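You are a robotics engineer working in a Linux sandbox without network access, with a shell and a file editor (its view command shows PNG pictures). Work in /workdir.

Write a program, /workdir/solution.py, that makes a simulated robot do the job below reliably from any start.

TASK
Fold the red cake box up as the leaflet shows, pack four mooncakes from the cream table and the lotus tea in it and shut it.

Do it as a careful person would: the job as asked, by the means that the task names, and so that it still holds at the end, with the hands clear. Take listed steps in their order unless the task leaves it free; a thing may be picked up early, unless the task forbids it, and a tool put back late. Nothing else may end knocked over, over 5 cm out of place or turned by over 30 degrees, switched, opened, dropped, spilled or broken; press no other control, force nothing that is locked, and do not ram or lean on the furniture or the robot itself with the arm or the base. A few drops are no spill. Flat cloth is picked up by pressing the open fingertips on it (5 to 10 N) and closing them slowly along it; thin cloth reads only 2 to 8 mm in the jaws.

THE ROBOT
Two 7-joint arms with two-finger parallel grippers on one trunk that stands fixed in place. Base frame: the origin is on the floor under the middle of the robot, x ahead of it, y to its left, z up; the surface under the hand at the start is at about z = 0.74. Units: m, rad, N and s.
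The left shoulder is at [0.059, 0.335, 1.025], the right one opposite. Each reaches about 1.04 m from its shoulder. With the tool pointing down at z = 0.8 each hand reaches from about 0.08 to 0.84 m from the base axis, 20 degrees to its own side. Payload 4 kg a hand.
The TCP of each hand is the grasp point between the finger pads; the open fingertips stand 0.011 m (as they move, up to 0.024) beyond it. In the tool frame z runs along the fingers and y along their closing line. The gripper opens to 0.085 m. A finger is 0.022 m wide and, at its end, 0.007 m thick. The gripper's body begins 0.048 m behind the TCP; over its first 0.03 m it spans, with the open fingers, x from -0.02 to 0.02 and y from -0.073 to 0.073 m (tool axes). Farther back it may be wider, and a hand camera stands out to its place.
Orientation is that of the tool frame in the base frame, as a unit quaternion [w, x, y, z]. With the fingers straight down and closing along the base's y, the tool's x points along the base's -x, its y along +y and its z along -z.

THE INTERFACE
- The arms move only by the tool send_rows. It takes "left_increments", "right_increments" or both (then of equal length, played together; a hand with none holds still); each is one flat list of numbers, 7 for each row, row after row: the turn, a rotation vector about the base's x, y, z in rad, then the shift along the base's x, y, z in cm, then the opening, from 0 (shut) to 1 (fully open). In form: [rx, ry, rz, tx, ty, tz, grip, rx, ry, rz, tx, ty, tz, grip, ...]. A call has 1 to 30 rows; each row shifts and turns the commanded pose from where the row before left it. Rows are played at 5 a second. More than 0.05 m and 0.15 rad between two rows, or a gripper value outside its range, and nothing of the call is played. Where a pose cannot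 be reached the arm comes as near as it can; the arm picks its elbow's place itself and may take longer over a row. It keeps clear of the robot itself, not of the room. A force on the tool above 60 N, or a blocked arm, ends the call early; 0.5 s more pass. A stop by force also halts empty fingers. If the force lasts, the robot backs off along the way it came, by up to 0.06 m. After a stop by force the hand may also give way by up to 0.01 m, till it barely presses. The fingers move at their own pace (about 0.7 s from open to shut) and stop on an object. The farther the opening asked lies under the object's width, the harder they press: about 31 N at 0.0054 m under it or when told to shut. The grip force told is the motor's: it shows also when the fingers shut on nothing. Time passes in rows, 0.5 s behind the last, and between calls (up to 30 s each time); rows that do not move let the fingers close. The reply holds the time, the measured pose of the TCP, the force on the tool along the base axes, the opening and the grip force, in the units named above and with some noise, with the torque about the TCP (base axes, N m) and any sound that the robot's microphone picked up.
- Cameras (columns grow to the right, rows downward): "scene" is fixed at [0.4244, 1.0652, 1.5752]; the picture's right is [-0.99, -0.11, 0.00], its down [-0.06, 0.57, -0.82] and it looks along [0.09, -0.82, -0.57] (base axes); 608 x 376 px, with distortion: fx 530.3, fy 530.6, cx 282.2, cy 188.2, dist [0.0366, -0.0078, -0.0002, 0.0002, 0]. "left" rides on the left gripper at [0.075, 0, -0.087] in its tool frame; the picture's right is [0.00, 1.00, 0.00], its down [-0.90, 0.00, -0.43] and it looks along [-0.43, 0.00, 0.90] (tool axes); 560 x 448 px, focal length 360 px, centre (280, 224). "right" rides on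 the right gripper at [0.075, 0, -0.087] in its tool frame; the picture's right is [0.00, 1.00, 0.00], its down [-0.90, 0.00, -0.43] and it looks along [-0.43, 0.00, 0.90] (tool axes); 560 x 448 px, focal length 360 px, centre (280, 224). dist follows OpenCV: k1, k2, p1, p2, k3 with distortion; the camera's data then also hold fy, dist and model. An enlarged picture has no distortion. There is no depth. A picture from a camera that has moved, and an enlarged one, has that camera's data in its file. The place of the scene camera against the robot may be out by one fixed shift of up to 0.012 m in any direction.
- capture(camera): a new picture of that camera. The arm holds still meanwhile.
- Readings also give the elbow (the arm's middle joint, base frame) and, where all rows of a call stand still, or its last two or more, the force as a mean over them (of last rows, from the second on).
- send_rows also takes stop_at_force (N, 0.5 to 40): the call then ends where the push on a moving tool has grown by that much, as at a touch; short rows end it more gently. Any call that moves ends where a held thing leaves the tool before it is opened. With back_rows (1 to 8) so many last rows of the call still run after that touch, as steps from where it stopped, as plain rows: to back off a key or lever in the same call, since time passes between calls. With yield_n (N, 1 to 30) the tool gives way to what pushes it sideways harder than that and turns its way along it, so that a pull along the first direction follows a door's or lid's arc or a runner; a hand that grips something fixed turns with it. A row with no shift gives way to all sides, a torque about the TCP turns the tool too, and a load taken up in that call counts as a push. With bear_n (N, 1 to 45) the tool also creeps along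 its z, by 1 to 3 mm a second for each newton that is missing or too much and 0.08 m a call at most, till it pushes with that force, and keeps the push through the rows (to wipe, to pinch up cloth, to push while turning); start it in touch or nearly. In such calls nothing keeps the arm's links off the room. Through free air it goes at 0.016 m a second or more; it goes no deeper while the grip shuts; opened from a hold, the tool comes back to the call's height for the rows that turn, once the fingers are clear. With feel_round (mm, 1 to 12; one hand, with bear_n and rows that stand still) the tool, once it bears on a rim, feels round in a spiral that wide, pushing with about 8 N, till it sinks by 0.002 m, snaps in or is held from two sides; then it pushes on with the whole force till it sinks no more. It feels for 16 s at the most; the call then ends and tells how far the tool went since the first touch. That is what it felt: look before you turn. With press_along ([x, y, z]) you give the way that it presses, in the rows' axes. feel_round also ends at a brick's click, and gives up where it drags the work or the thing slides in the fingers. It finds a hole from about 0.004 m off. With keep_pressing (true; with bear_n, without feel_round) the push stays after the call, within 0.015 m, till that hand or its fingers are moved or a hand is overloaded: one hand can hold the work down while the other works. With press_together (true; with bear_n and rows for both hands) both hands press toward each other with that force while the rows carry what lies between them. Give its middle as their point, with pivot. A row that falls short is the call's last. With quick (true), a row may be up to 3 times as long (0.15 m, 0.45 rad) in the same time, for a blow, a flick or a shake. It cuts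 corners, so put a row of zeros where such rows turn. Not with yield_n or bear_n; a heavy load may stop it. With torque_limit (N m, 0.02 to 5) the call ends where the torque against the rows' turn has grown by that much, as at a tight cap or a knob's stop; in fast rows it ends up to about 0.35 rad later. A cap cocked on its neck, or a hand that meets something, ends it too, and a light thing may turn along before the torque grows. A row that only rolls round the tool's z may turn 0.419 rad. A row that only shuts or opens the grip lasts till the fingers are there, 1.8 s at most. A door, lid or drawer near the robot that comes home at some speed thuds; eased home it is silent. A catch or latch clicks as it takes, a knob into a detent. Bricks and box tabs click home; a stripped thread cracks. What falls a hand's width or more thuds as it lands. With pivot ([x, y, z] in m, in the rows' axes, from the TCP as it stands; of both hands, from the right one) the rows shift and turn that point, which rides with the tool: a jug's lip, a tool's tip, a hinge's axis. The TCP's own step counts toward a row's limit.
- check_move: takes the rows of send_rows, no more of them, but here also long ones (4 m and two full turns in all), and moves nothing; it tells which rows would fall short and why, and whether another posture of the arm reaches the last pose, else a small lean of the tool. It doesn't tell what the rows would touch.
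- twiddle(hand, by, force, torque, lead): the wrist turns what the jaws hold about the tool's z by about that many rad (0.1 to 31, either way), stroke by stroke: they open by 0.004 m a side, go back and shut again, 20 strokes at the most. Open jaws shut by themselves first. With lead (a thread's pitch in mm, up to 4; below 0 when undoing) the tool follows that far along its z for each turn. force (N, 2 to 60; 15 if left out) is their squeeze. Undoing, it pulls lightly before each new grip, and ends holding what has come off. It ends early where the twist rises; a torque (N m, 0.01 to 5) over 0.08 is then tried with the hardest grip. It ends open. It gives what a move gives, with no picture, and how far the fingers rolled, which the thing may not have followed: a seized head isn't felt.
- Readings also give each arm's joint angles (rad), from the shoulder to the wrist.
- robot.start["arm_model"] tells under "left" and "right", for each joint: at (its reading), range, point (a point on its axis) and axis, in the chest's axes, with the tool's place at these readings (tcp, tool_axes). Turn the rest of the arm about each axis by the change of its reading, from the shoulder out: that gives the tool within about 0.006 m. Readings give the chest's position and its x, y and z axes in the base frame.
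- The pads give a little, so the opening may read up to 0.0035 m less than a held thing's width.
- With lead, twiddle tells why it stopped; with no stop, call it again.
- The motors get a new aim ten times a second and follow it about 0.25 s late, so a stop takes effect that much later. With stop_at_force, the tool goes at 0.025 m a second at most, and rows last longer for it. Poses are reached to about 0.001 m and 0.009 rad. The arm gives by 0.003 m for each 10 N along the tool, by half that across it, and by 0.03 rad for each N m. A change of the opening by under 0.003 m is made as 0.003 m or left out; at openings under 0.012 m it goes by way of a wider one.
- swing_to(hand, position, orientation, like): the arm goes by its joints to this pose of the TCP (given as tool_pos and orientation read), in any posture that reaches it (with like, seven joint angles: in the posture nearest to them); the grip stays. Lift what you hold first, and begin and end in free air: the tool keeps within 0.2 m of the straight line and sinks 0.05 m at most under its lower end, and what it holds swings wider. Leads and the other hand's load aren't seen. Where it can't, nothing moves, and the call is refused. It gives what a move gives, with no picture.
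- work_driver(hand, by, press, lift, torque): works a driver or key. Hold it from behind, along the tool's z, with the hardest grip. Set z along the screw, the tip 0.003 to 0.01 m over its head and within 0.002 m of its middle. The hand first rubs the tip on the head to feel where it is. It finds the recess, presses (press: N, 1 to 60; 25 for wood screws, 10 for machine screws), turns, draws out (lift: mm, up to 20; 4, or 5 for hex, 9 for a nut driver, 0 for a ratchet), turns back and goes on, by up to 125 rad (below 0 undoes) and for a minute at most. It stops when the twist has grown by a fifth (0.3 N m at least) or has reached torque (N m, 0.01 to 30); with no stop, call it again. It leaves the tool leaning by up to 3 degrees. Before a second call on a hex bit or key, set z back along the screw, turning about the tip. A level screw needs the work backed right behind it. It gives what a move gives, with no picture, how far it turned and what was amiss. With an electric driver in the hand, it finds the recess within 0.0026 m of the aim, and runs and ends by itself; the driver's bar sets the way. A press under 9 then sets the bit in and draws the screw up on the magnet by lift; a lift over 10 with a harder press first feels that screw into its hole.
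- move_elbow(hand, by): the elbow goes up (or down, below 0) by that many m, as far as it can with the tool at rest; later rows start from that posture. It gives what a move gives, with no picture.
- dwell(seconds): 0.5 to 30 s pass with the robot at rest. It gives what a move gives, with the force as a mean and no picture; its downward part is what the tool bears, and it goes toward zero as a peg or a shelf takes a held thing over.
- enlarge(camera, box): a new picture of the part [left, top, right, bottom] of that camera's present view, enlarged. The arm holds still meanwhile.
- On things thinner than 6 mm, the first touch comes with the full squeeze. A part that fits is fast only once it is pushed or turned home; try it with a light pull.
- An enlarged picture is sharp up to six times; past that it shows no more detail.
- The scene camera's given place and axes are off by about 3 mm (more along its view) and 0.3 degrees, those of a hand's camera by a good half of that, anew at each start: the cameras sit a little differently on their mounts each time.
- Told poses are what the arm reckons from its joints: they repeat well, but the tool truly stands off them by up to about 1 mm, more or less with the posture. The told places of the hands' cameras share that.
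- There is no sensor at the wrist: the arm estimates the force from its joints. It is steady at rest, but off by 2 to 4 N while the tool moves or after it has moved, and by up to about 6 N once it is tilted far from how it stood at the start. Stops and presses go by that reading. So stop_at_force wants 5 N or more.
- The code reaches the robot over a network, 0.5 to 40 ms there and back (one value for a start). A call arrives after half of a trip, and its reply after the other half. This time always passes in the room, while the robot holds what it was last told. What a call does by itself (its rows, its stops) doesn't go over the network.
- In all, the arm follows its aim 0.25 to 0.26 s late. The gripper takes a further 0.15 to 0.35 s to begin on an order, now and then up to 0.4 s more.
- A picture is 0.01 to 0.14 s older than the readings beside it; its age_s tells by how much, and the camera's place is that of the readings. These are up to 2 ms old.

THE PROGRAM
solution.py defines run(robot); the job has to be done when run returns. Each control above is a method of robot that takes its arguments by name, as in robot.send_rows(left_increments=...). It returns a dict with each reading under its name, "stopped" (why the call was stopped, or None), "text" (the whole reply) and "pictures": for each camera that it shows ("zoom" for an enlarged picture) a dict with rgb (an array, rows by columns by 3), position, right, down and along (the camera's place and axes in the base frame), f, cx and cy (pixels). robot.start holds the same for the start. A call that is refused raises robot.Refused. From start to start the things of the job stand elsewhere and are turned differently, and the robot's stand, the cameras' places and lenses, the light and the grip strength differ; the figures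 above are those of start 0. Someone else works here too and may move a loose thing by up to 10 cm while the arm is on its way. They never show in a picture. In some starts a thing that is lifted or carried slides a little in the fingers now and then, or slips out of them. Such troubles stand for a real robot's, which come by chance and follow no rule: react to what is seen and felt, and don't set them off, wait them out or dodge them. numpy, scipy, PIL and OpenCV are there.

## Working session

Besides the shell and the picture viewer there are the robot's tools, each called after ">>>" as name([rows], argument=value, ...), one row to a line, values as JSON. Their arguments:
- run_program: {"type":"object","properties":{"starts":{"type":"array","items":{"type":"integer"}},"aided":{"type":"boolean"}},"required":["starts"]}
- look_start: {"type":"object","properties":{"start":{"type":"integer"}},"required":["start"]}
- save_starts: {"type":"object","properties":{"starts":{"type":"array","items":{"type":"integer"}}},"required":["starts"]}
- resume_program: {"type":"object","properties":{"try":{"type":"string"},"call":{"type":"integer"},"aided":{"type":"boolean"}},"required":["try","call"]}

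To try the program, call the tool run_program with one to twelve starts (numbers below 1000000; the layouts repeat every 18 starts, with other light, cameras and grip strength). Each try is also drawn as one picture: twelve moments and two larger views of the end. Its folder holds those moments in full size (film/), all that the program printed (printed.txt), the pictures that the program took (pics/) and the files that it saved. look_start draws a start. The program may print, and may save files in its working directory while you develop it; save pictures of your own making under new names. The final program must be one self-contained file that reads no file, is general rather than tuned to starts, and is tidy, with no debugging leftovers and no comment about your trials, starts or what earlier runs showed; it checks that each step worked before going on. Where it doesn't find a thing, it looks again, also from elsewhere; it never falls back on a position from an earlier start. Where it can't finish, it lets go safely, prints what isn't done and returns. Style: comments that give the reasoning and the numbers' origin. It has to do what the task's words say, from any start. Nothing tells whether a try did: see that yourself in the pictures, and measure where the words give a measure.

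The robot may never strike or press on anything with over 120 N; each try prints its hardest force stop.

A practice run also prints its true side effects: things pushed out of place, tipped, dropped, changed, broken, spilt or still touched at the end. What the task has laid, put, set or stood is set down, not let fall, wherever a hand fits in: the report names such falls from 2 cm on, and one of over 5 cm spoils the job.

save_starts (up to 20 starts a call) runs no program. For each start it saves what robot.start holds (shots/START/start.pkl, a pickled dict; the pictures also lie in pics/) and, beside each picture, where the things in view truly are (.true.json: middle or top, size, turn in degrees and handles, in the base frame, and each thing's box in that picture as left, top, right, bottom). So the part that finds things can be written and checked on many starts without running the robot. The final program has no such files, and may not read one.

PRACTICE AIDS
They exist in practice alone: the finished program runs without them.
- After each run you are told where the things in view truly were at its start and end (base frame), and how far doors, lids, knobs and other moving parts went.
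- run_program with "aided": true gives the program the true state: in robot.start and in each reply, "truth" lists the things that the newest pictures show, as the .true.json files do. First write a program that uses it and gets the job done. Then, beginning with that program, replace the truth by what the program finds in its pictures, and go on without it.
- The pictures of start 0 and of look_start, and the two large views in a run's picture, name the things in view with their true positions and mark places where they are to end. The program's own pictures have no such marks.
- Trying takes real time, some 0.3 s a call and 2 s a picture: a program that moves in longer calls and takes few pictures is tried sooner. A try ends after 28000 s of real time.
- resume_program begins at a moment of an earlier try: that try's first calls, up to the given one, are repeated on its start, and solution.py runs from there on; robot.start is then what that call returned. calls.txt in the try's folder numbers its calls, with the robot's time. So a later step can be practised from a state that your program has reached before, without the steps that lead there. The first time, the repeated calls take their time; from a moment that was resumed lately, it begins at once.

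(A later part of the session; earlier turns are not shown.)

View /workdir/view/a.png

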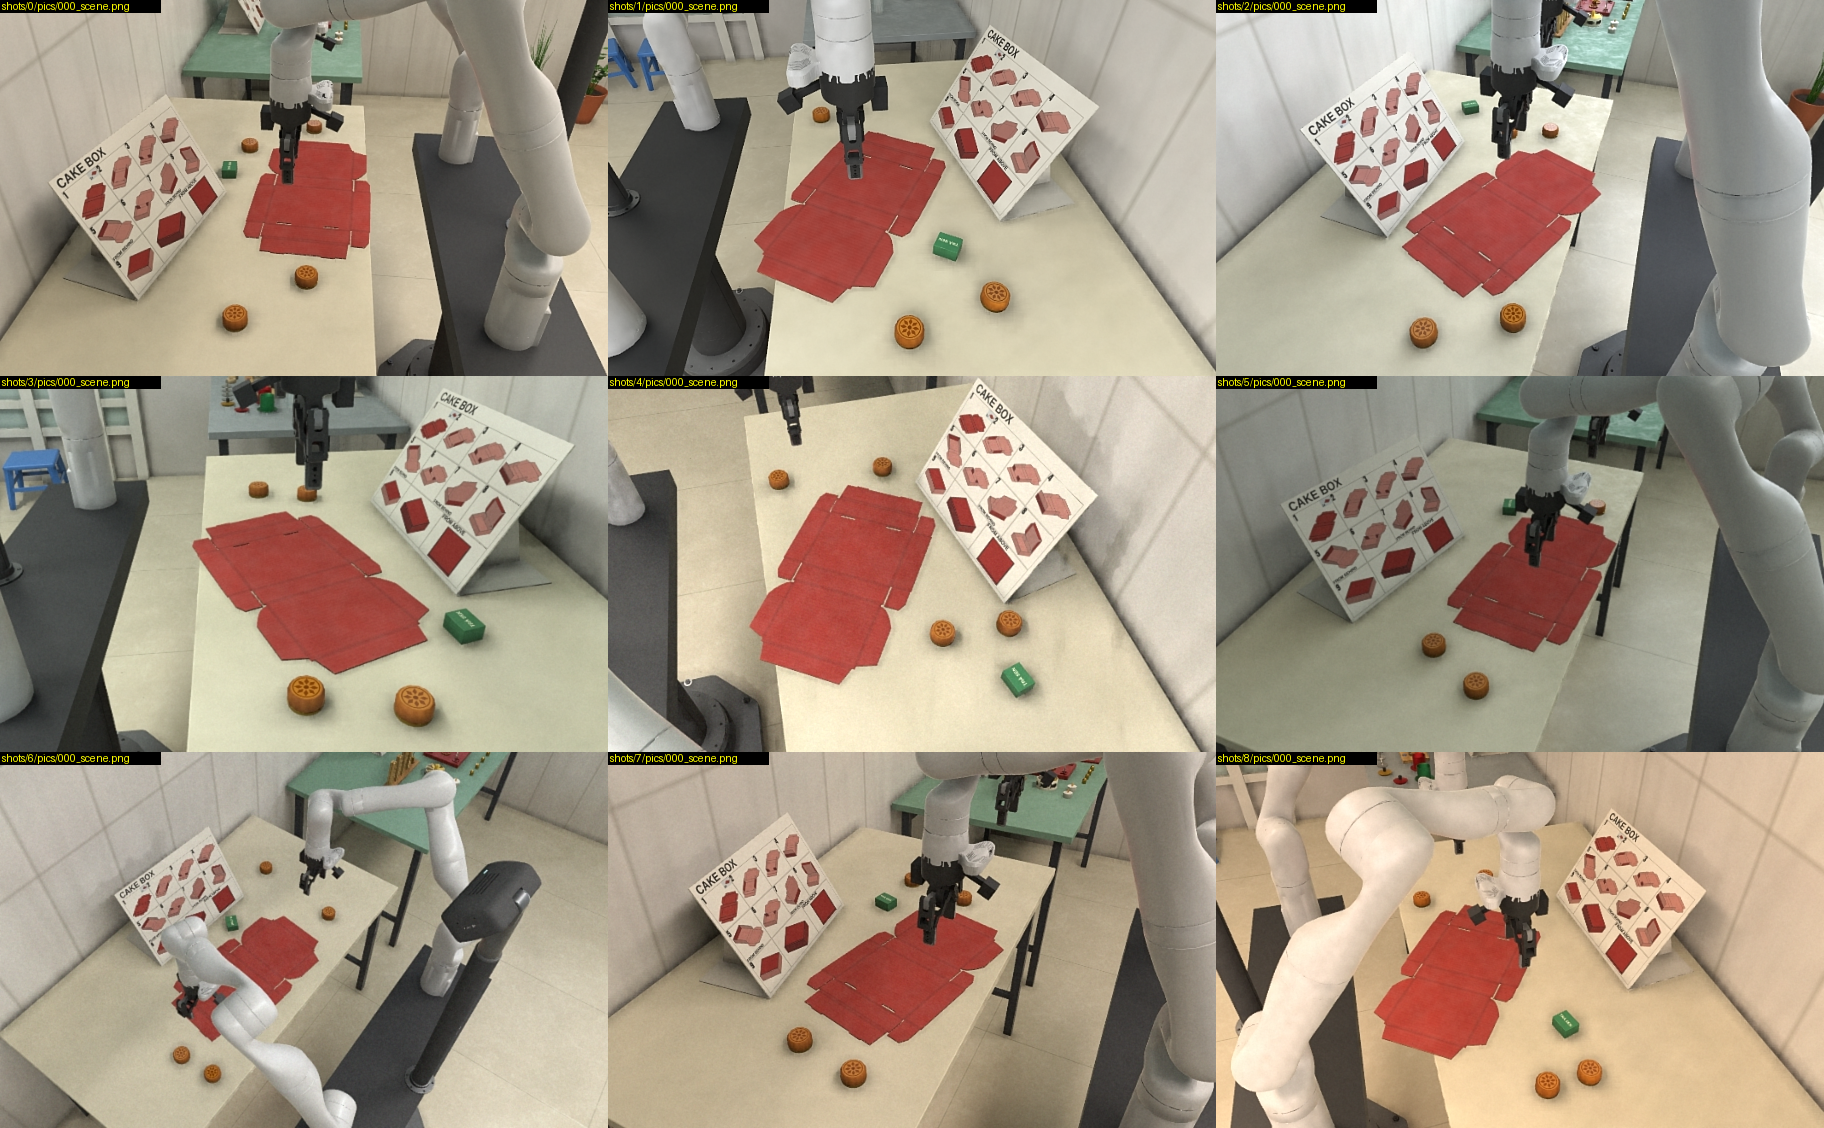

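View /workdir/view/b.png

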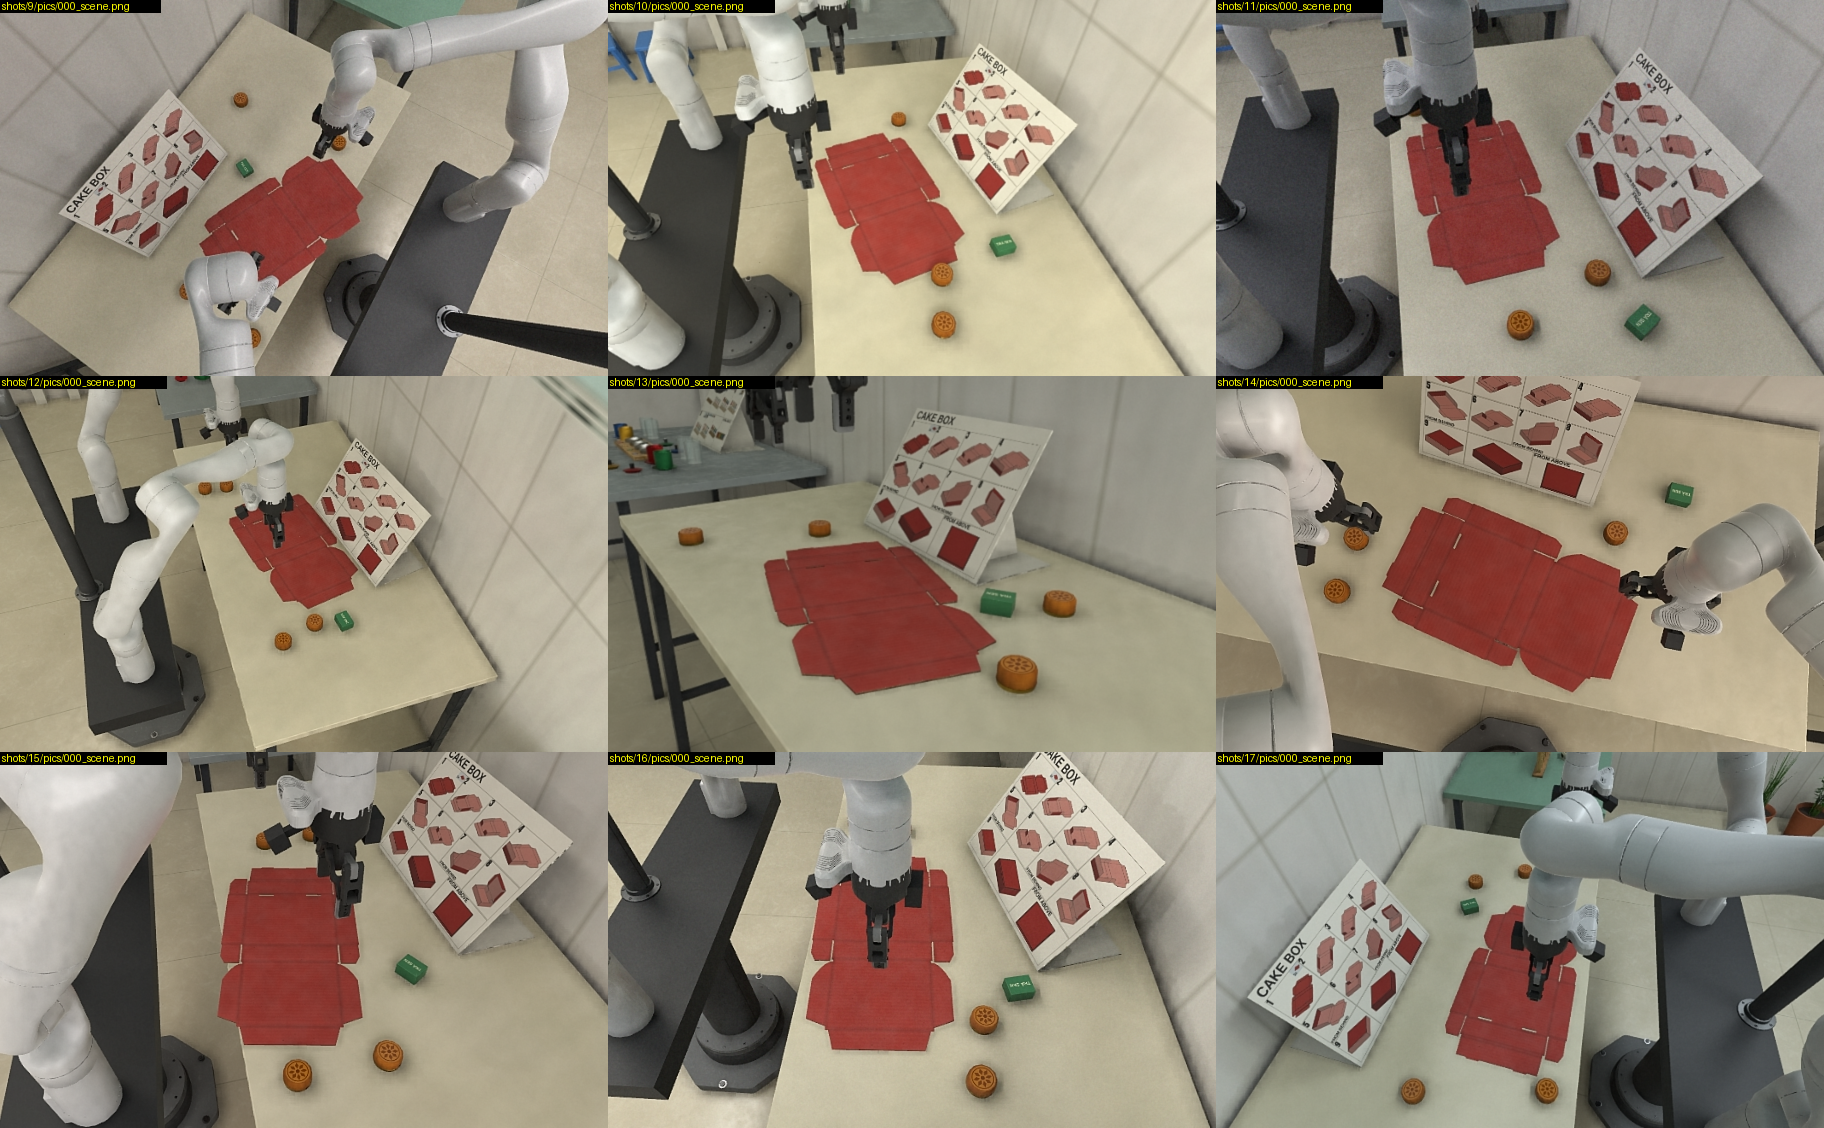

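>>> run_program(starts=[14], aided=true)

```text
start 14: the program ran to its end; ended at 5 s after 13 calls; force stops 0; side effects: none; picture: runs/002_start14/film.png
truly, at the start (base frame, m): red cake box middle [0.541, 0.159, 0.741], turned 167.0 degrees; mooncake middle [0.698, -0.118, 0.753], turned 32.0 degrees; red cake box inside top [0.541, 0.157, 0.743], turned 167.0 degrees; mooncake middle [0.577, 0.444, 0.753], turned -72.0 degrees; mooncake middle [0.597, -0.328, 0.753], turned 79.0 degrees; mooncake middle [0.454, 0.453, 0.753], turned -128.0 degrees; lotus tea middle [0.813, -0.245, 0.754], turned 85.0 degrees; red cake box lid flap middle [0.472, -0.151, 0.741], turned to 0.0 degrees (shut 90.0, open 0.0); red cake box lid middle [0.494, -0.052, 0.741], turned to 0.0 degrees (shut 90.0, open 0.0); red cake box left lid wing middle [0.611, -0.081, 0.741], turned to 0.0 degrees (shut 90.0, open 0.0); red cake box right lid wing middle [0.375, -0.029, 0.741], turned to 0.0 degrees (shut 90.0, open 0.0); red cake box inner wall middle [0.577, 0.32, 0.741], turned to -0.0 degrees (shut 90.0, open 0.0); red cake box back wall middle [0.517, 0.051, 0.741], turned to -0.0 degrees (shut 90.0, open 0.0); red cake box wall top middle [0.571, 0.294, 0.741], turned to -0.0 degrees (shut 90.0, open 0.0); red cake box left back ear middle [0.644, 0.023, 0.741], turned to 0.0 degrees (shut 90.0, open 0.0); red cake box front wall middle [0.565, 0.267, 0.741], turned to -0.0 degrees (shut 90.0, open 0.0)
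truly, at the end (base frame, m): red cake box middle [0.541, 0.159, 0.741], turned 167.0 degrees; mooncake middle [0.698, -0.118, 0.753], turned 32.0 degrees; red cake box inside top [0.541, 0.157, 0.743], turned 167.0 degrees; mooncake middle [0.577, 0.444, 0.753], turned -72.0 degrees; mooncake middle [0.597, -0.328, 0.753], turned 79.0 degrees; mooncake middle [0.454, 0.453, 0.753], turned -128.0 degrees; lotus tea middle [0.813, -0.245, 0.754], turned 85.0 degrees; red cake box left side middle [0.669, 0.13, 0.741], turned to 0.0 degrees (shut 90.0, open 0.0); red cake box left front ear middle [0.693, 0.24, 0.741], turned to -0.0 degrees (shut 90.0, open 0.0); red cake box front wall middle [0.565, 0.267, 0.741], turned to -0.0 degrees (shut 90.0, open 0.0); red cake box left back ear middle [0.644, 0.023, 0.741], turned to 0.0 degrees (shut 90.0, open 0.0); red cake box wall top middle [0.571, 0.294, 0.741], turned to -0.0 degrees (shut 90.0, open 0.0); box leaflet middle [0.874, 0.136, 0.873], turned -98.0 degrees; red cake box back wall middle [0.517, 0.051, 0.741], turned to -0.0 degrees (shut 90.0, open 0.0); red cake box inner wall middle [0.577, 0.32, 0.741], turned to -0.0 degrees (shut 90.0, open 0.0); red cake box right side middle [0.414, 0.187, 0.741], turned to 0.0 degrees (shut 90.0, open 0.0)
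truly, parts that move: red cake box lid flap turns from 90 (shut) to 0 (open) degrees: 0 at the start, 0 to 0 on the way, 0 at the end; red cake box lid turns from 90 (shut) to 0 (open) degrees: 0 at the start, 0 to 0 on the way, 0 at the end; red cake box left lid wing turns from 90 (shut) to 0 (open) degrees: 0 at the start, 0 to 0 on the way, 0 at the end; red cake box right lid wing turns from 90 (shut) to 0 (open) degrees: 0 at the start, 0 to 0 on the way, 0 at the end; red cake box inner wall turns from 90 (shut) to 0 (open) degrees: -0 at the start, -0 to -0 on the way, -0 at the end; red cake box back wall turns from 90 (shut) to 0 (open) degrees: -0 at the start, -0 to -0 on the way, -0 at the end; red cake box wall top turns from 90 (shut) to 0 (open) degrees: -0 at the start, -0 to -0 on the way, -0 at the end; red cake box left back ear turns from 90 (shut) to 0 (open) degrees: 0 at the start, 0 to 0 on the way, 0 at the end
8, 0.22, 0.0], 'pivot': [0.476, -0.131, 0.741], 'now': 0.0, 'shut_open': [90.0, 0.0]}, {'name': 'red cake box lid', 'centre': [0.494, -0.052, 0.741], 'moves': 'turns', 'axis': [-0.98, 0.22, 0.0], 'pivot': [0.512, 0.028, 0.741], 'now': 0.0, 'shut_open': [90.0, 0.0]}, {'name': 'red cake box left lid wing', 'centre': [0.611, -0.081, 0.741], 'handles': [[0.622, -0.095, 0.741]], 'moves': 'turns', 'axis': [-0.22, -0.98, 0.0], 'pivot': [0.593, -0.074, 0.741], 'now': 0.0, 'shut_open': [90.0, 0.0]}, {'name': 'red cake box right lid wing', 'centre': [0.375, -0.029, 0.741], 'handles': [[0.36, -0.037, 0.741]], 'moves': 'turns', 'axis': [0.22, 0.98, 0.0], 'pivot': [0.394, -0.03, 0.741], 'now': 0.0, 'shut_open': [90.0, 0.0]}, {'name': 'red cake box inner wall', 'centre': [0.577, 0.32, 0.741], 'handles': [[0.58, 0.335, 0.741]], 'moves': 'turns', 'axis':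 [0.98, -0.22, 0.0], 'pivot': [0.572, 0.297, 0.741], 'now': -0.0, 'shut_open': [90.0, 0.0]}, {'name': 'red cake box back wall', 'centre': [0.517, 0.051, 0.741], 'moves': 'turns', 'axis': [-0.98, 0.22, 0.0], 'pivot': [0.522, 0.074, 0.741], 'now': -0.0, 'shut_open': [90.0, 0.0]}, {'name': 'red cake box wall top', 'centre': [0.571, 0.294, 0.741], 'moves': 'turns', 'axis': [0.98, -0.22, 0.0], 'pivot': [0.57, 0.29, 0.741], 'now': -0.0, 'shut_open': [90.0, 0.0]}, {'name': 'red cake box left back ear', 'centre': [0.644, 0.023, 0.741], 'handles': [[0.63, 0.005, 0.741]], 'moves': 'turns', 'axis': [-0.98, 0.22, 0.0], 'pivot': [0.651, 0.049, 0.741], 'now': 0.0, 'shut_open': [90.0, 0.0]}, {'name': 'red cake box front wall', 'centre': [0.565, 0.267, 0.741], 'moves': 'turns', 'axis': [0.98, -0.22, 0.0], 'pivot': [0.56, 0.243, 0.741], 'now': -0.0, 'shut_open': [90.0, 0.0]}]
2.65 times; it has an f, cx and cy of its own
clock: 5.2
left_tool_pos: [0.6203, 0.1598, 1.0299]
left_orientation: [0.297, 0.109, 0.948, -0.033]
left_force: [-0.9, -0.3, 1.6]
left_wrist_torque: [0.17, 0.22, 0.19]
left_finger_gap: 0.0851
left_finger_force: 0.1
left_joint angles: [1.087, 0.463, 1.108, 1.754, -0.784, 0.658, -2.557]
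left_elbow: [0.157, 0.164, 1.399]
right_tool_pos: [0.5999, -0.3, 1.1001]
right_orientation: [0.0, -0.001, 1.0, 0.001]
right_force: [-1.7, -0.7, 1.3]
right_wrist_torque: [0.05, -0.34, 0.1]
right_finger_gap: 0.0851
right_finger_force: 0.1
right_joint angles: [-0.246, 0.661, -0.733, 0.881, 0.426, 1.723, 2.84]
right_elbow: [0.3049, -0.3989, 1.36]
chest position: [0.0, -0.0001, 1.025]
chest axes: [[1.0, 0.0, 0.0], [0.0, 1.0, 0.0], [0.0, 0.0, 1.0]]
```

```bash
cd /workdir; ls runs/002_start14 runs/002_start14/*/; cat runs/002_start14/calls.txt
```

```text
runs/002_start14:
calls.txt
film
film.png
pics
printed.txt
solution.py

runs/002_start14/film/:
00_0s.png
01_0s.png
02_0s.png
03_5s.png
04_5s.png
05_5s.png
06_5s.png
07_5s.png
08_5s.png
09_5s.png
10_5s.png
11_5s.png

runs/002_start14/pics/:
000_left.json
000_left.png
000_right.json
000_right.png
000_scene.json
000_scene.png
001_zoom.json
001_zoom.png
005_left.json
005_left.png
006_zoom.json
006_zoom.png
007_zoom.json
007_zoom.png
008_zoom.json
008_zoom.png
009_zoom.json
009_zoom.png
010_zoom.json
010_zoom.png
011_zoom.json
011_zoom.png
012_zoom.json
012_zoom.png
013_zoom.json
013_zoom.png
014_zoom.json
014_zoom.png
1 0.0 s enlarge
2 2.2 s swing_to
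3 5.2 s swing_to
4 5.2 s capture
5 5.2 s enlarge
6 5.2 s enlarge
7 5.2 s enlarge
8 5.2 s enlarge
9 5.2 s enlarge
10 5.2 s enlarge
11 5.3 s enlarge
12 5.3 s enlarge
13 5.3 s enlarge
```

View /workdir/runs/002_start14/film.png

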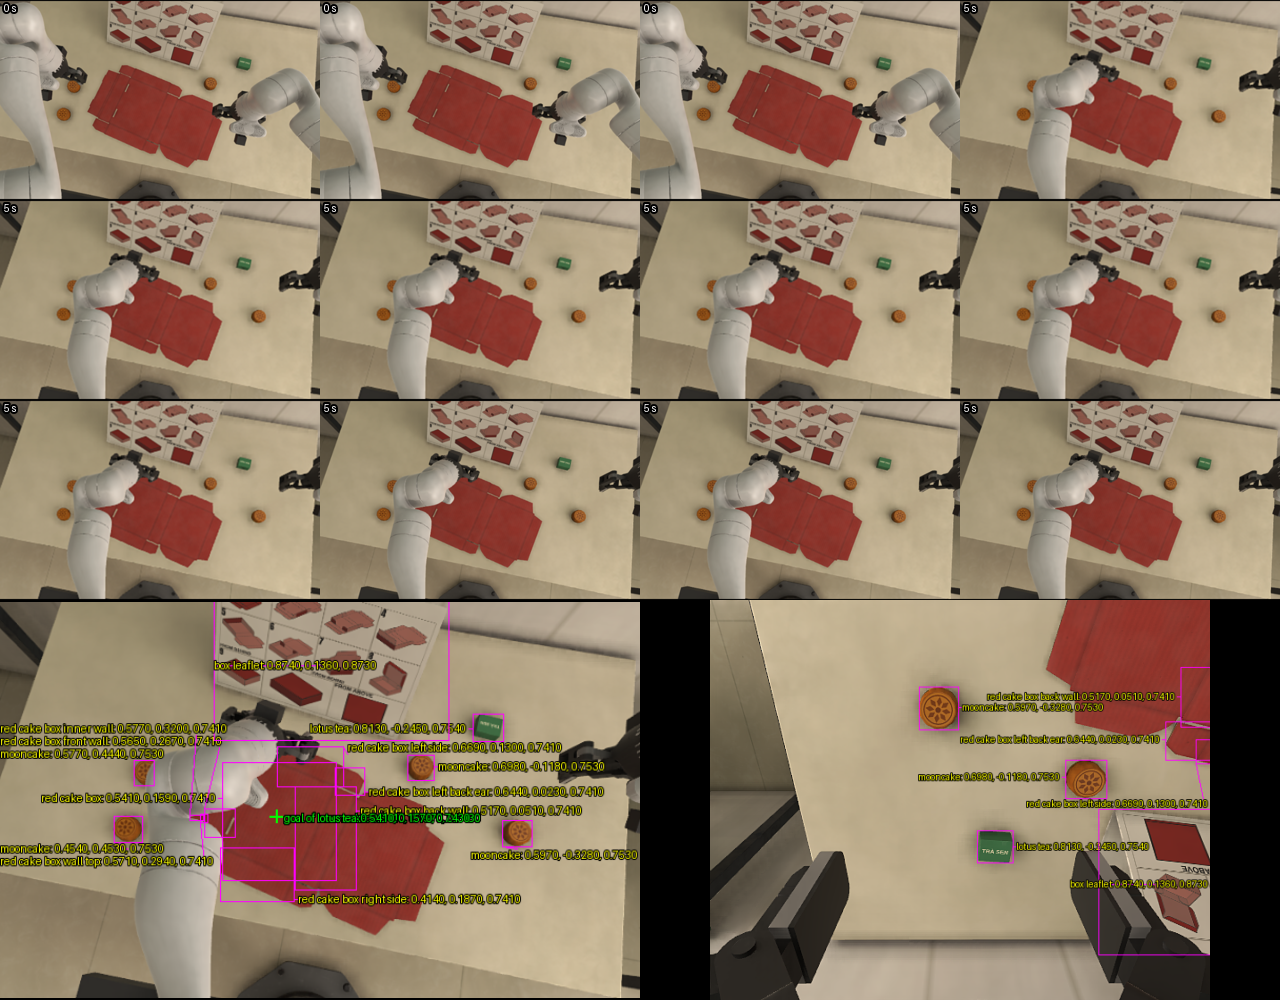

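```bash
cd /workdir; python3 -c "
from PIL import Image
i=Image.open('runs/002_start14/pics/005_left.png').rotate(180); i.resize((1120,896)).save('view/a.png')
print(Image.open('runs/002_start14/pics/006_zoom.png').size)"
```

```text
(560, 448)
```

View /workdir/view/a.png

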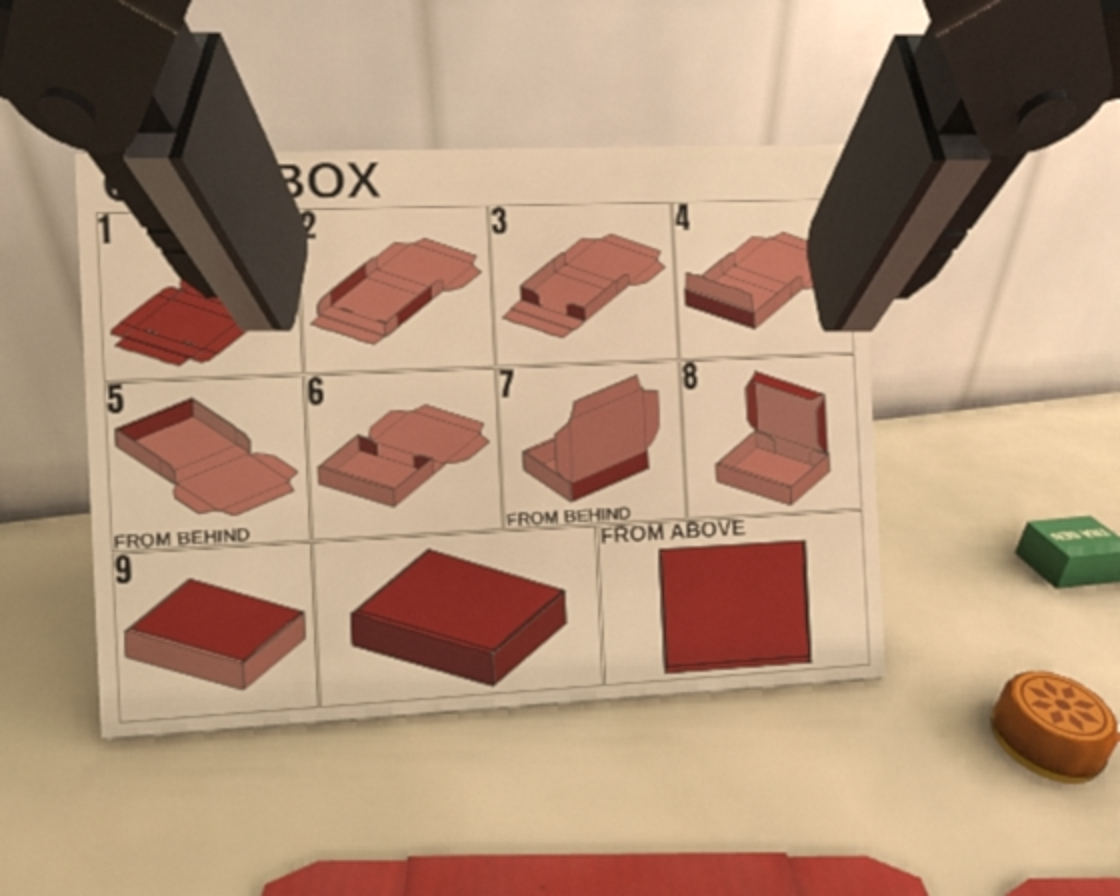

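```bash
cd /workdir; python3 -c "
from PIL import Image
M=Image.new('RGB',(1120,896))
for k,n in enumerate([14,13,11,10]):
    pass
a=[Image.open(f'runs/002_start14/pics/{n:03d}_zoom.png').rotate(180) for n in (14,12,8,6)]
M.paste(a[0],(0,0));M.paste(a[1],(560,0));M.paste(a[2],(0,448));M.paste(a[3],(560,448))
M.crop((70,150,900,760)).resize((1660,1220),Image.LANCZOS).save('view/a.png')"
```

```text
(no output)
```

View /workdir/view/a.png

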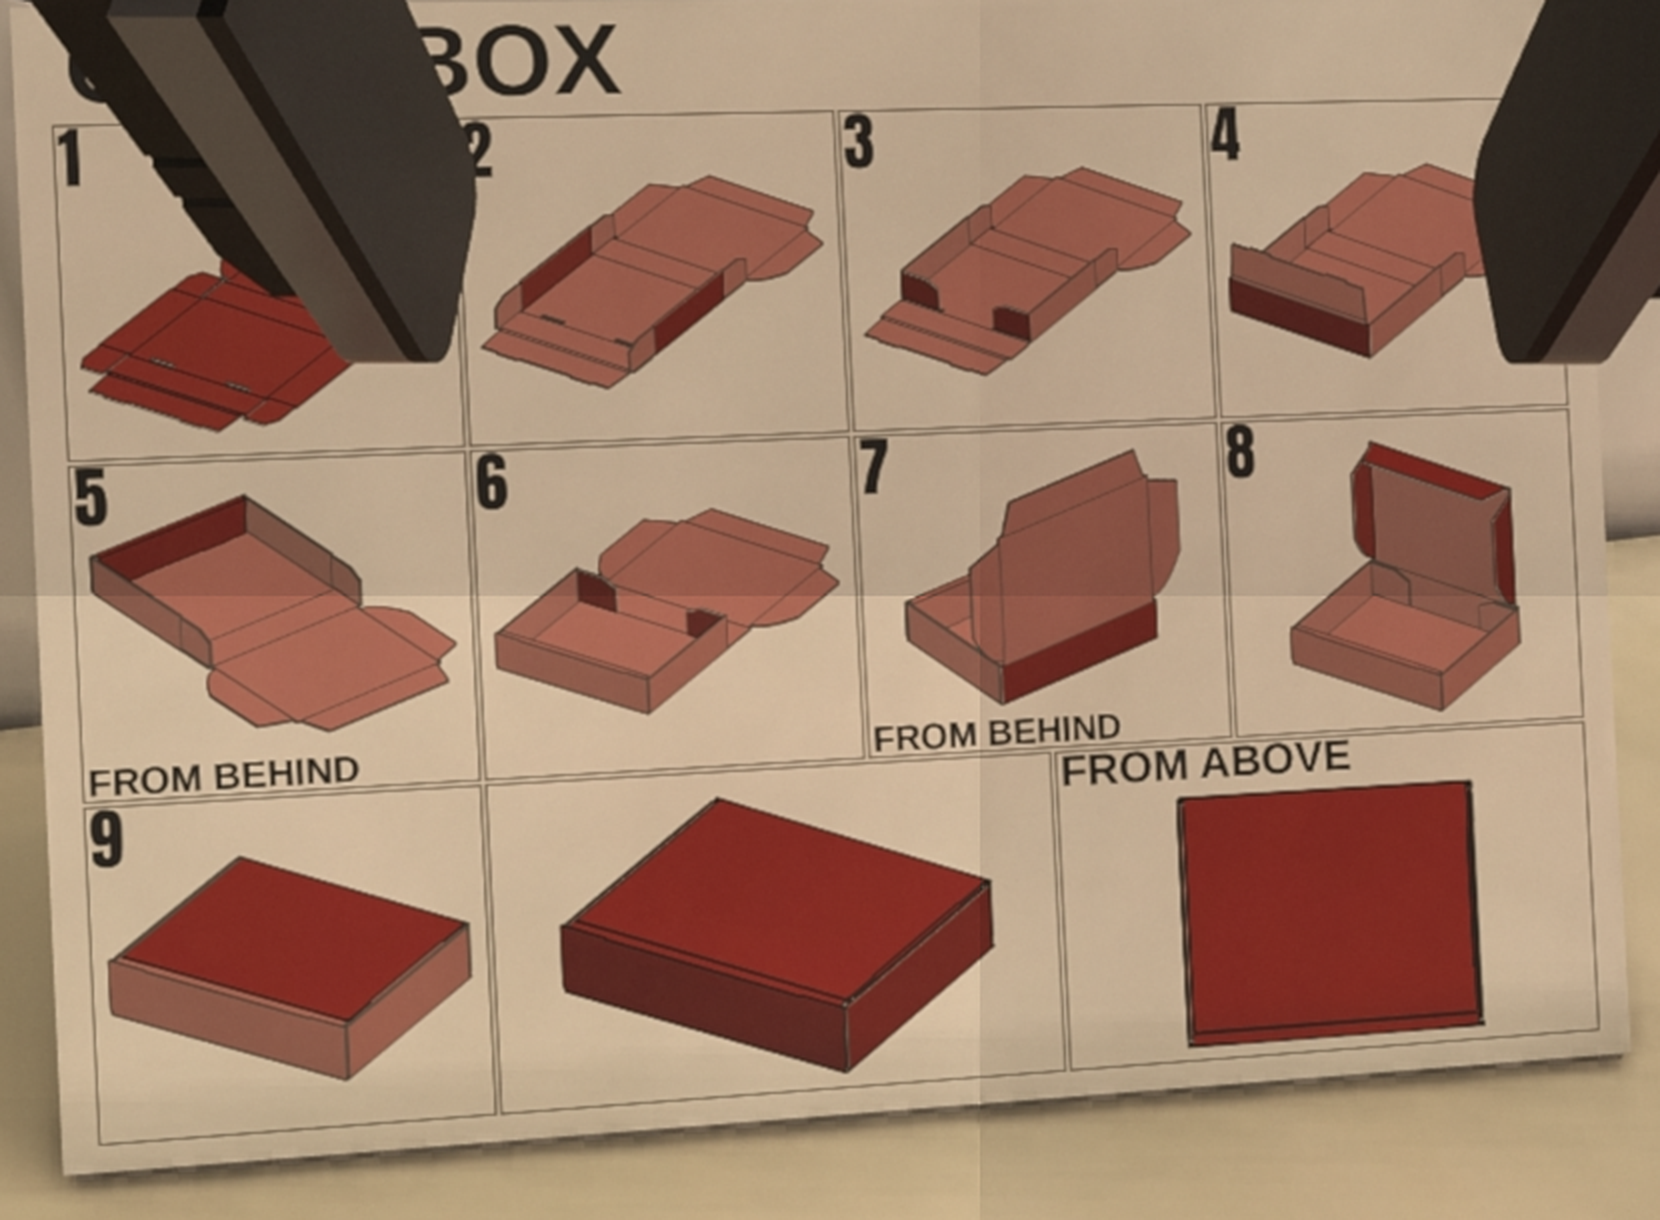

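```bash
cd /workdir; python3 - <<'EOF'
import json, numpy as np
acc={}
for i in range(18):
    T={}
    for c in ['scene','left','right']:
        d=json.load(open(f'/workdir/shots/{i}/pics/000_{c}.true.json'))
        for t in d['things']: T[t['name']]=t
    b=T['red cake box']; c=np.array(b['centre'])
    if 'red cake box lid' not in T or 'red cake box inner wall' not in T: continue
    v=np.array(T['red cake box inner wall']['centre'])-np.array(T['red cake box lid']['centre']); a=np.arctan2(v[1],v[0])-np.pi/2
    R=np.array([[np.cos(a),np.sin(a),0],[-np.sin(a),np.cos(a),0],[0,0,1]])
    for n,t in T.items():
        if 'pivot' in t:
            acc.setdefault(n,[]).append(np.r_[R@(np.array(t['centre'])-c),R@(np.array(t['pivot'])-c),R@(np.array(t.get('handles',[c])[0])-c)])
np.set_printoptions(precision=1,suppress=True,linewidth=200)
for n,v in sorted(acc.items()): print(f'{n[13:]:18s}',len(v),np.mean(v,0)*1000)
EOF
cat > solution.py <<'EOF'
import numpy as np
from scipy.spatial.transform import Rotation as Rot
def run(robot):
    def q(R):
        x,y,z,w=Rot.from_matrix(R).as_quat(); return [w,x,y,z]
    R0=np.diag([-1.,1,-1])
    b=[t for t in robot.start['truth'] if t['name']=='red cake box'][0]
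    c=np.array(b['centre']); Rb=Rot.from_euler('z',b['yaw']-180,degrees=True).as_matrix()
    # camera looks straight down
    R=Rb@Rot.from_euler('y',25.5,degrees=True).as_matrix()@R0
    cam=np.array([0.075,0,-0.087])
    robot.swing_to(hand='right',position=[0.45,-0.5,1.05],orientation=q(R0))
    for p in ([0.09,0.12,0.22],[-0.06,0.12,0.22],[0.09,-0.09,0.22],[-0.06,-0.09,0.22]):
        P=c+Rb@np.array(p)-R@cam
        r=robot.swing_to(hand='left',position=list(P),orientation=q(R))
        robot.capture(camera='left')
        for y in (0,112):
            for x in (60,220):
                robot.enlarge(camera='left',box=[x,y,x+280,y+224])
    robot.swing_to(hand='left',position=[0.45,0.4,1.05],orientation=q(R0))
    for p in ([0.08,-0.25,0.22],[-0.06,-0.25,0.22]):
        P=c+Rb@np.array(p)-R@cam
        r=robot.swing_to(hand='right',position=list(P),orientation=q(R))
        robot.capture(camera='right')
        for y in (0,112):
            for x in (60,220):
                robot.enlarge(camera='right',box=[x,y,x+280,y+224])
    print(r['text'])
EOF
```

```text
back wall          7 [   0.  -110.8    0.     0.   -86.9    0.     0.     0.     0. ]
front wall         15 [ -0.  110.8   0.    0.1  86.5   0.    0.    0.    0. ]
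inner wall         15 [  0.1 165.1   0.    0.1 141.4   0.    0.  180.7  -0.1]
left back ear      5 [ 130.5 -110.1    0.   131.2  -83.1    0.   120.7 -130.7    0. ]
left front ear     5 [130.7 112.3   0.  131.6  83.3   0.  121.1 135.3   0. ]
left lid wing      10 [ 120.7 -219.6    0.   102.  -216.3    0.   134.  -230.4    0. ]
lid                15 [   0.1 -216.2   -0.1   -0.  -134.5   -0.1    0.     0.     0. ]
lid flap           13 [   0.  -317.3   -0.1    0.  -297.5   -0.1    0.2 -329.6   -0.1]
right back ear     4 [-130.4 -109.9    0.  -131.5  -82.8    0.  -126.2 -130.3    0. ]
right front ear    11 [-130.5  112.7    0.  -131.2   83.1    0.  -126.2  135.1    0. ]
right lid wing     10 [-120.5 -219.2    0.  -101.8 -216.3   -0.1 -133.9 -230.3    0. ]
right side         10 [-130.7   -0.1    0.  -106.6    0.1    0.     0.     0.     0. ]
wall top           15 [ -0.  138.2   0.   -0.1 134.6   0.    0.    0.    0. ]
```

>>> run_program(starts=[17], aided=true)

```text
start 17: the program crashed; ended at 3 s after 2 calls; force stops 0; side effects: none; picture: runs/003_start17/film.png
truly, at the start (base frame, m): red cake box middle [0.56, 0.101, 0.741], turned 178.0 degrees; mooncake middle [0.732, 0.393, 0.753], turned -93.0 degrees; red cake box inside top [0.56, 0.099, 0.743], turned 178.0 degrees; mooncake middle [0.628, -0.399, 0.753], turned -175.0 degrees; mooncake middle [0.783, -0.306, 0.753], turned 62.0 degrees; mooncake middle [0.44, 0.322, 0.753], turned -67.0 degrees; lotus tea middle [0.77, -0.187, 0.754], turned 34.0 degrees; red cake box front wall middle [0.564, 0.212, 0.741], turned to -0.0 degrees (shut 90.0, open 0.0); red cake box right front ear middle [0.434, 0.218, 0.741], turned to -0.0 degrees (shut 90.0, open 0.0); red cake box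 wall top middle [0.565, 0.239, 0.741], turned to -0.0 degrees (shut 90.0, open 0.0); red cake box inner wall middle [0.566, 0.266, 0.741], turned to -0.0 degrees (shut 90.0, open 0.0); red cake box lid flap middle [0.55, -0.216, 0.741], turned to 0.0 degrees (shut 90.0, open 0.0); red cake box right side middle [0.43, 0.105, 0.741], turned to 0.0 degrees (shut 90.0, open 0.0); red cake box lid middle [0.554, -0.115, 0.741], turned to 0.0 degrees (shut 90.0, open 0.0); red cake box right lid wing middle [0.433, -0.114, 0.741], turned to 0.0 degrees (shut 90.0, open 0.0); red cake box left front ear middle [0.695, 0.209, 0.741], turned to -0.0 degrees (shut 90.0, open 0.0)
truly, at the end (base frame, m): red cake box middle [0.56, 0.101, 0.741], turned 178.0 degrees; mooncake middle [0.732, 0.393, 0.753], turned -93.0 degrees; red cake box inside top [0.56, 0.099, 0.743], turned 178.0 degrees; mooncake middle [0.628, -0.399, 0.753], turned -175.0 degrees; mooncake middle [0.783, -0.306, 0.753], turned 62.0 degrees; mooncake middle [0.44, 0.322, 0.753], turned -67.0 degrees; lotus tea middle [0.77, -0.187, 0.754], turned 34.0 degrees; red cake box front wall middle [0.564, 0.212, 0.741], turned to -0.0 degrees (shut 90.0, open 0.0); red cake box right front ear middle [0.434, 0.218, 0.741], turned to -0.0 degrees (shut 90.0, open 0.0); red cake box wall top middle [0.565, 0.239, 0.741], turned to -0.0 degrees (shut 90.0, open 0.0); red cake box inner wall middle [0.566, 0.266, 0.741], turned to -0.0 degrees (shut 90.0, open 0.0); red cake box right side middle [0.43, 0.105, 0.741], turned to 0.0 degrees (shut 90.0, open 0.0); red cake box left front ear middle [0.695, 0.209, 0.741], turned to -0.0 degrees (shut 90.0, open 0.0); red cake box left side middle [0.691, 0.097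, 0.741], turned to 0.0 degrees (shut 90.0, open 0.0); red cake box back wall middle [0.557, -0.01, 0.741], turned to -0.0 degrees (shut 90.0, open 0.0); red cake box right back ear middle [0.427, -0.005, 0.741], turned to 0.0 degrees (shut 90.0, open 0.0)
truly, parts that move: red cake box front wall turns from 90 (shut) to 0 (open) degrees: -0 at the start, -0 to -0 on the way, -0 at the end; red cake box right front ear turns from 90 (shut) to 0 (open) degrees: -0 at the start, -0 to -0 on the way, -0 at the end; red cake box wall top turns from 90 (shut) to 0 (open) degrees: -0 at the start, -0 to -0 on the way, -0 at the end; red cake box inner wall turns from 90 (shut) to 0 (open) degrees: -0 at the start, -0 to -0 on the way, -0 at the end; red cake box lid flap turns from 90 (shut) to 0 (open) degrees: 0 at the start, 0 to 0 on the way, 0 at the end; red cake box right side turns from 90 (shut) to 0 (open) degrees: 0 at the start, 0 to 0 on the way, 0 at the end; red cake box lid turns from 90 (shut) to 0 (open) degrees: 0 at the start, 0 to 0 on the way, 0 at the end; red cake box right lid wing turns from 90 (shut) to 0 (open) degrees: 0 at the start, 0 to 0 on the way, 0 at the end
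Traceback (most recent call last):
  File "solution.py", line 15, in run
    r=robot.swing_to(hand='left',position=list(P),orientation=q(R))
Refused: it found no way there; nothing moved
```

```bash
cd /workdir; cat > solution.py <<'EOF'
import numpy as np
from scipy.spatial.transform import Rotation as Rot
def run(robot):
    def q(R):
        x,y,z,w=Rot.from_matrix(R).as_quat(); return [w,x,y,z]
    R0=np.diag([-1.,1,-1])
    b=[t for t in robot.start['truth'] if t['name']=='red cake box'][0]
    c=np.array(b['centre']); Rb=Rot.from_euler('z',b['yaw']-180,degrees=True).as_matrix()
    R=Rb@Rot.from_euler('y',5,degrees=True).as_matrix()@R0
    cam=np.array([0.075,0,-0.087])
    robot.swing_to(hand='right',position=[0.45,-0.5,1.05],orientation=q(R0))
    for p in ([0.03,0.12,0.22],[-0.13,0.12,0.22],[0.03,-0.09,0.22],[-0.13,-0.09,0.22]):
        P=c+Rb@np.array(p)-R@cam
        r=robot.swing_to(hand='left',position=list(P),orientation=q(R))
        robot.capture(camera='left')
        for x in (60,220):
            robot.enlarge(camera='left',box=[x,40,x+280,264])
    robot.swing_to(hand='left',position=[0.45,0.4,1.05],orientation=q(R0))
    for p in ([0.03,-0.25,0.22],[-0.13,-0.25,0.22]):
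        P=c+Rb@np.array(p)-R@cam
        r=robot.swing_to(hand='right',position=list(P),orientation=q(R))
        robot.capture(camera='right')
        for x in (60,220):
            robot.enlarge(camera='right',box=[x,40,x+280,264])
    print(r['text'])
EOF
```

```text
(no output)
```

>>> run_program(starts=[17], aided=true)

```text
start 17: the program ran to its end; ended at 25 s after 26 calls; force stops 0; side effects: none; picture: runs/004_start17/film.png
truly, at the start (base frame, m): red cake box middle [0.56, 0.101, 0.741], turned 178.0 degrees; mooncake middle [0.732, 0.393, 0.753], turned -93.0 degrees; red cake box inside top [0.56, 0.099, 0.743], turned 178.0 degrees; mooncake middle [0.628, -0.399, 0.753], turned -175.0 degrees; mooncake middle [0.783, -0.306, 0.753], turned 62.0 degrees; mooncake middle [0.44, 0.322, 0.753], turned -67.0 degrees; lotus tea middle [0.77, -0.187, 0.754], turned 34.0 degrees; red cake box front wall middle [0.564, 0.212, 0.741], turned to -0.0 degrees (shut 90.0, open 0.0); red cake box right front ear middle [0.434, 0.218, 0.741], turned to -0.0 degrees (shut 90.0, open 0.0); red cake box wall top middle [0.565, 0.239, 0.741], turned to -0.0 degrees (shut 90.0, open 0.0); red cake box inner wall middle [0.566, 0.266, 0.741], turned to -0.0 degrees (shut 90.0, open 0.0); red cake box lid flap middle [0.55, -0.216, 0.741], turned to 0.0 degrees (shut 90.0, open 0.0); red cake box right side middle [0.43, 0.105, 0.741], turned to 0.0 degrees (shut 90.0, open 0.0); red cake box lid middle [0.554, -0.115, 0.741], turned to 0.0 degrees (shut 90.0, open 0.0); red cake box right lid wing middle [0.433, -0.114, 0.741], turned to 0.0 degrees (shut 90.0, open 0.0); red cake box left front ear middle [0.695, 0.209, 0.741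], turned to -0.0 degrees (shut 90.0, open 0.0)
truly, at the end (base frame, m): red cake box middle [0.56, 0.101, 0.741], turned 178.0 degrees; mooncake middle [0.732, 0.393, 0.753], turned -93.0 degrees; red cake box inside top [0.56, 0.099, 0.743], turned 178.0 degrees; mooncake middle [0.628, -0.399, 0.753], turned -175.0 degrees; mooncake middle [0.783, -0.306, 0.753], turned 62.0 degrees; mooncake middle [0.44, 0.322, 0.753], turned -67.0 degrees; lotus tea middle [0.77, -0.187, 0.754], turned 34.0 degrees; red cake box right lid wing middle [0.433, -0.114, 0.741], turned to 0.0 degrees (shut 90.0, open 0.0); red cake box lid middle [0.554, -0.115, 0.741], turned to 0.0 degrees (shut 90.0, open 0.0); red cake box lid flap middle [0.55, -0.216, 0.741], turned to 0.0 degrees (shut 90.0, open 0.0); red cake box back wall middle [0.557, -0.01, 0.741], turned to -0.0 degrees (shut 90.0, open 0.0); red cake box right back ear middle [0.427, -0.005, 0.741], turned to 0.0 degrees (shut 90.0, open 0.0); red cake box left lid wing middle [0.674, -0.122, 0.741], turned to 0.0 degrees (shut 90.0, open 0.0); red cake box left back ear middle [0.687, -0.013, 0.741], turned to 0.0 degrees (shut 90.0, open 0.0); red cake box right side middle [0.43, 0.105, 0.741], turned to 0.0 degrees (shut 90.0, open 0.0); red cake box left side middle [0.691, 0.097, 0.741], turned to 0.0 degrees (shut 90.0, open 0.0)
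truly, parts that move: red cake box front wall turns from 90 (shut) to 0 (open) degrees: -0 at the start, -0 to -0 on the way, -0 at the end; red cake box right front ear turns from 90 (shut) to 0 (open) degrees: -0 at the start, -0 to -0 on the way, -0 at the end; red cake box wall top turns from 90 (shut) to 0 (open) degrees: -0 at the start, -0 to -0 on the way, -0 at the end; red cake box inner wall turns from 90 (shut) to 0 (open) degrees: -0 at the start, -0 to -0 on the way, -0 at the end; red cake box lid flap turns from 90 (shut) to 0 (open) degrees: 0 at the start, 0 to 0 on the way, 0 at the end; red cake box right side turns from 90 (shut) to 0 (open) degrees: 0 at the start, 0 to 0 on the way, 0 at the end; red cake box lid turns from 90 (shut) to 0 (open) degrees: 0 at the start, 0 to 0 on the way, 0 at the end; red cake box right lid wing turns from 90 (shut) to 0 (open) degrees: 0 at the start, 0 to 0 on the way, 0 at the end
clock: 25.0
left_tool_pos: [0.4501, 0.4002, 1.0499]
left_orientation: [-0.001, 0.002, 1.0, 0.0]
left_force: [0.1, 3.4, 0.0]
left_wrist_torque: [-0.62, 0.01, 0.07]
left_finger_gap: 0.0853
left_finger_force: 0.2
left_joint angles: [-1.011, 0.855, -1.777, 1.567, 0.843, 1.728, 2.449]
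left_elbow: [0.2161, 0.6019, 1.306]
right_tool_pos: [0.4883, -0.1473, 0.8679]
right_orientation: [-0.044, 0.017, 0.999, 0.001]
right_force: [1.0, 0.2, -1.0]
right_wrist_torque: [0.15, 0.04, -0.04]
right_finger_gap: 0.0853
right_finger_force: 0.1
right_joint angles: [-0.005, 0.71, -0.632, 1.602, 0.405, 1.051, 2.368]
right_elbow: [0.3308, -0.3381, 1.3461]
chest position: [0.0003, -0.0001, 1.0248]
chest axes: [[1.0, 0.0, 0.0], [0.0, 1.0, 0.0], [0.0, 0.0, 1.0]]
```

```bash
cd /workdir; cat > tools/util.py <<'EOF'
import json, numpy as np, cv2, glob
from PIL import Image
def load(p):
    p=p.replace('.png','').replace('.json','')
    d=json.load(open(p+'.json')); d={k:(np.array(v) if isinstance(v,list) else v) for k,v in d.items()}
    d['rgb']=np.array(Image.open(p+'.png').convert('RGB')); return d
def project(c,P):
    P=np.asarray(P,float)-c['position']
    z=P@c['along']; x=P@c['right']/z; y=P@c['down']/z
    if 'dist' in c:
        k1,k2,p1,p2,k3=c['dist']; r2=x*x+y*y; g=1+k1*r2+k2*r2**2+k3*r2**3
        x,y=x*g+2*p1*x*y+p2*(r2+2*x*x),y*g+p1*(r2+2*y*y)+2*p2*x*y
    return np.stack([c['cx']+c['f']*x,c['cy']+c.get('fy',c['f'])*y],-1)
def Rz(a): return np.array([[np.cos(a),-np.sin(a),0],[np.sin(a),np.cos(a),0],[0,0,1]])
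def ortho(c,o,yaw,xr,yr,res,z=0.7425):
    xs=np.arange(xr[1],xr[0],-res); ys=np.arange(yr[1],yr[0],-res)
    X,Y=np.meshgrid(xs,ys,indexing='ij')
    P=np.stack([X,Y,0*X],-1)@Rz(yaw).T+[o[0],o[1],z]
    uv=(project(c,P)-0.5).astype(np.float32)
    im=cv2.remap(c['rgb'],uv[...,0],uv[...,1],cv2.INTER_CUBIC)
    h,w=c['rgb'].shape[:2]
    ok=(uv[...,0]>1)&(uv[...,0]<w-2)&(uv[...,1]>1)&(uv[...,1]<h-2)
    return im,ok,uv
EOF
python3 - <<'EOF'
import sys; sys.path.insert(0,'/workdir/tools')
from util import *
fs=sorted(glob.glob('/workdir/runs/004_start17/pics/*.png'))
print([f[-12:] for f in fs])
o=[0.5605,0.101]; yaw=np.arctan2(0.566-0.550,0.266+0.216)*-1
res=0.0003
M=None
for f in fs[3:]:
    c=load(f); im,ok,uv=ortho(c,o,yaw,(-0.17,0.17),(-0.35,0.21),res)
    if 'zoom' not in f: ok&=uv[...,1]<265
    sc=ok*(2 if 'zoom' in f else 1)*(1000-np.hypot(uv[...,0]-280,uv[...,1]-150))
    if M is None: M=im*0; S=np.zeros(ok.shape)
    m=sc>S; M[m]=im[m]; S[m]=sc[m]
M=M.copy()
for v in range(-340,210,20):
    u=int((0.21-v/1000)/res); cv2.line(M,(u,0),(u,12),(0,0,255),1); cv2.putText(M,str(v),(u-14,26),0,0.4,(0,0,255),1)
for v in range(-160,170,20):
    u=int((0.17-v/1000)/res); cv2.line(M,(0,u),(12,u),(0,0,255),1); cv2.putText(M,str(v),(14,u+4),0,0.4,(0,0,255),1)
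Image.fromarray(M).save('/workdir/view/a.png'); print(M.shape)
EOF
```

```text
['000_left.png', '00_right.png', '00_scene.png', '004_left.png', '005_zoom.png', '006_zoom.png', '008_left.png', '009_zoom.png', '010_zoom.png', '013_left.png', '014_zoom.png', '015_zoom.png', '017_left.png', '018_zoom.png', '019_zoom.png', '23_right.png', '024_zoom.png', '025_zoom.png', '28_right.png', '029_zoom.png', '030_zoom.png']
(1134, 1867, 3)
```

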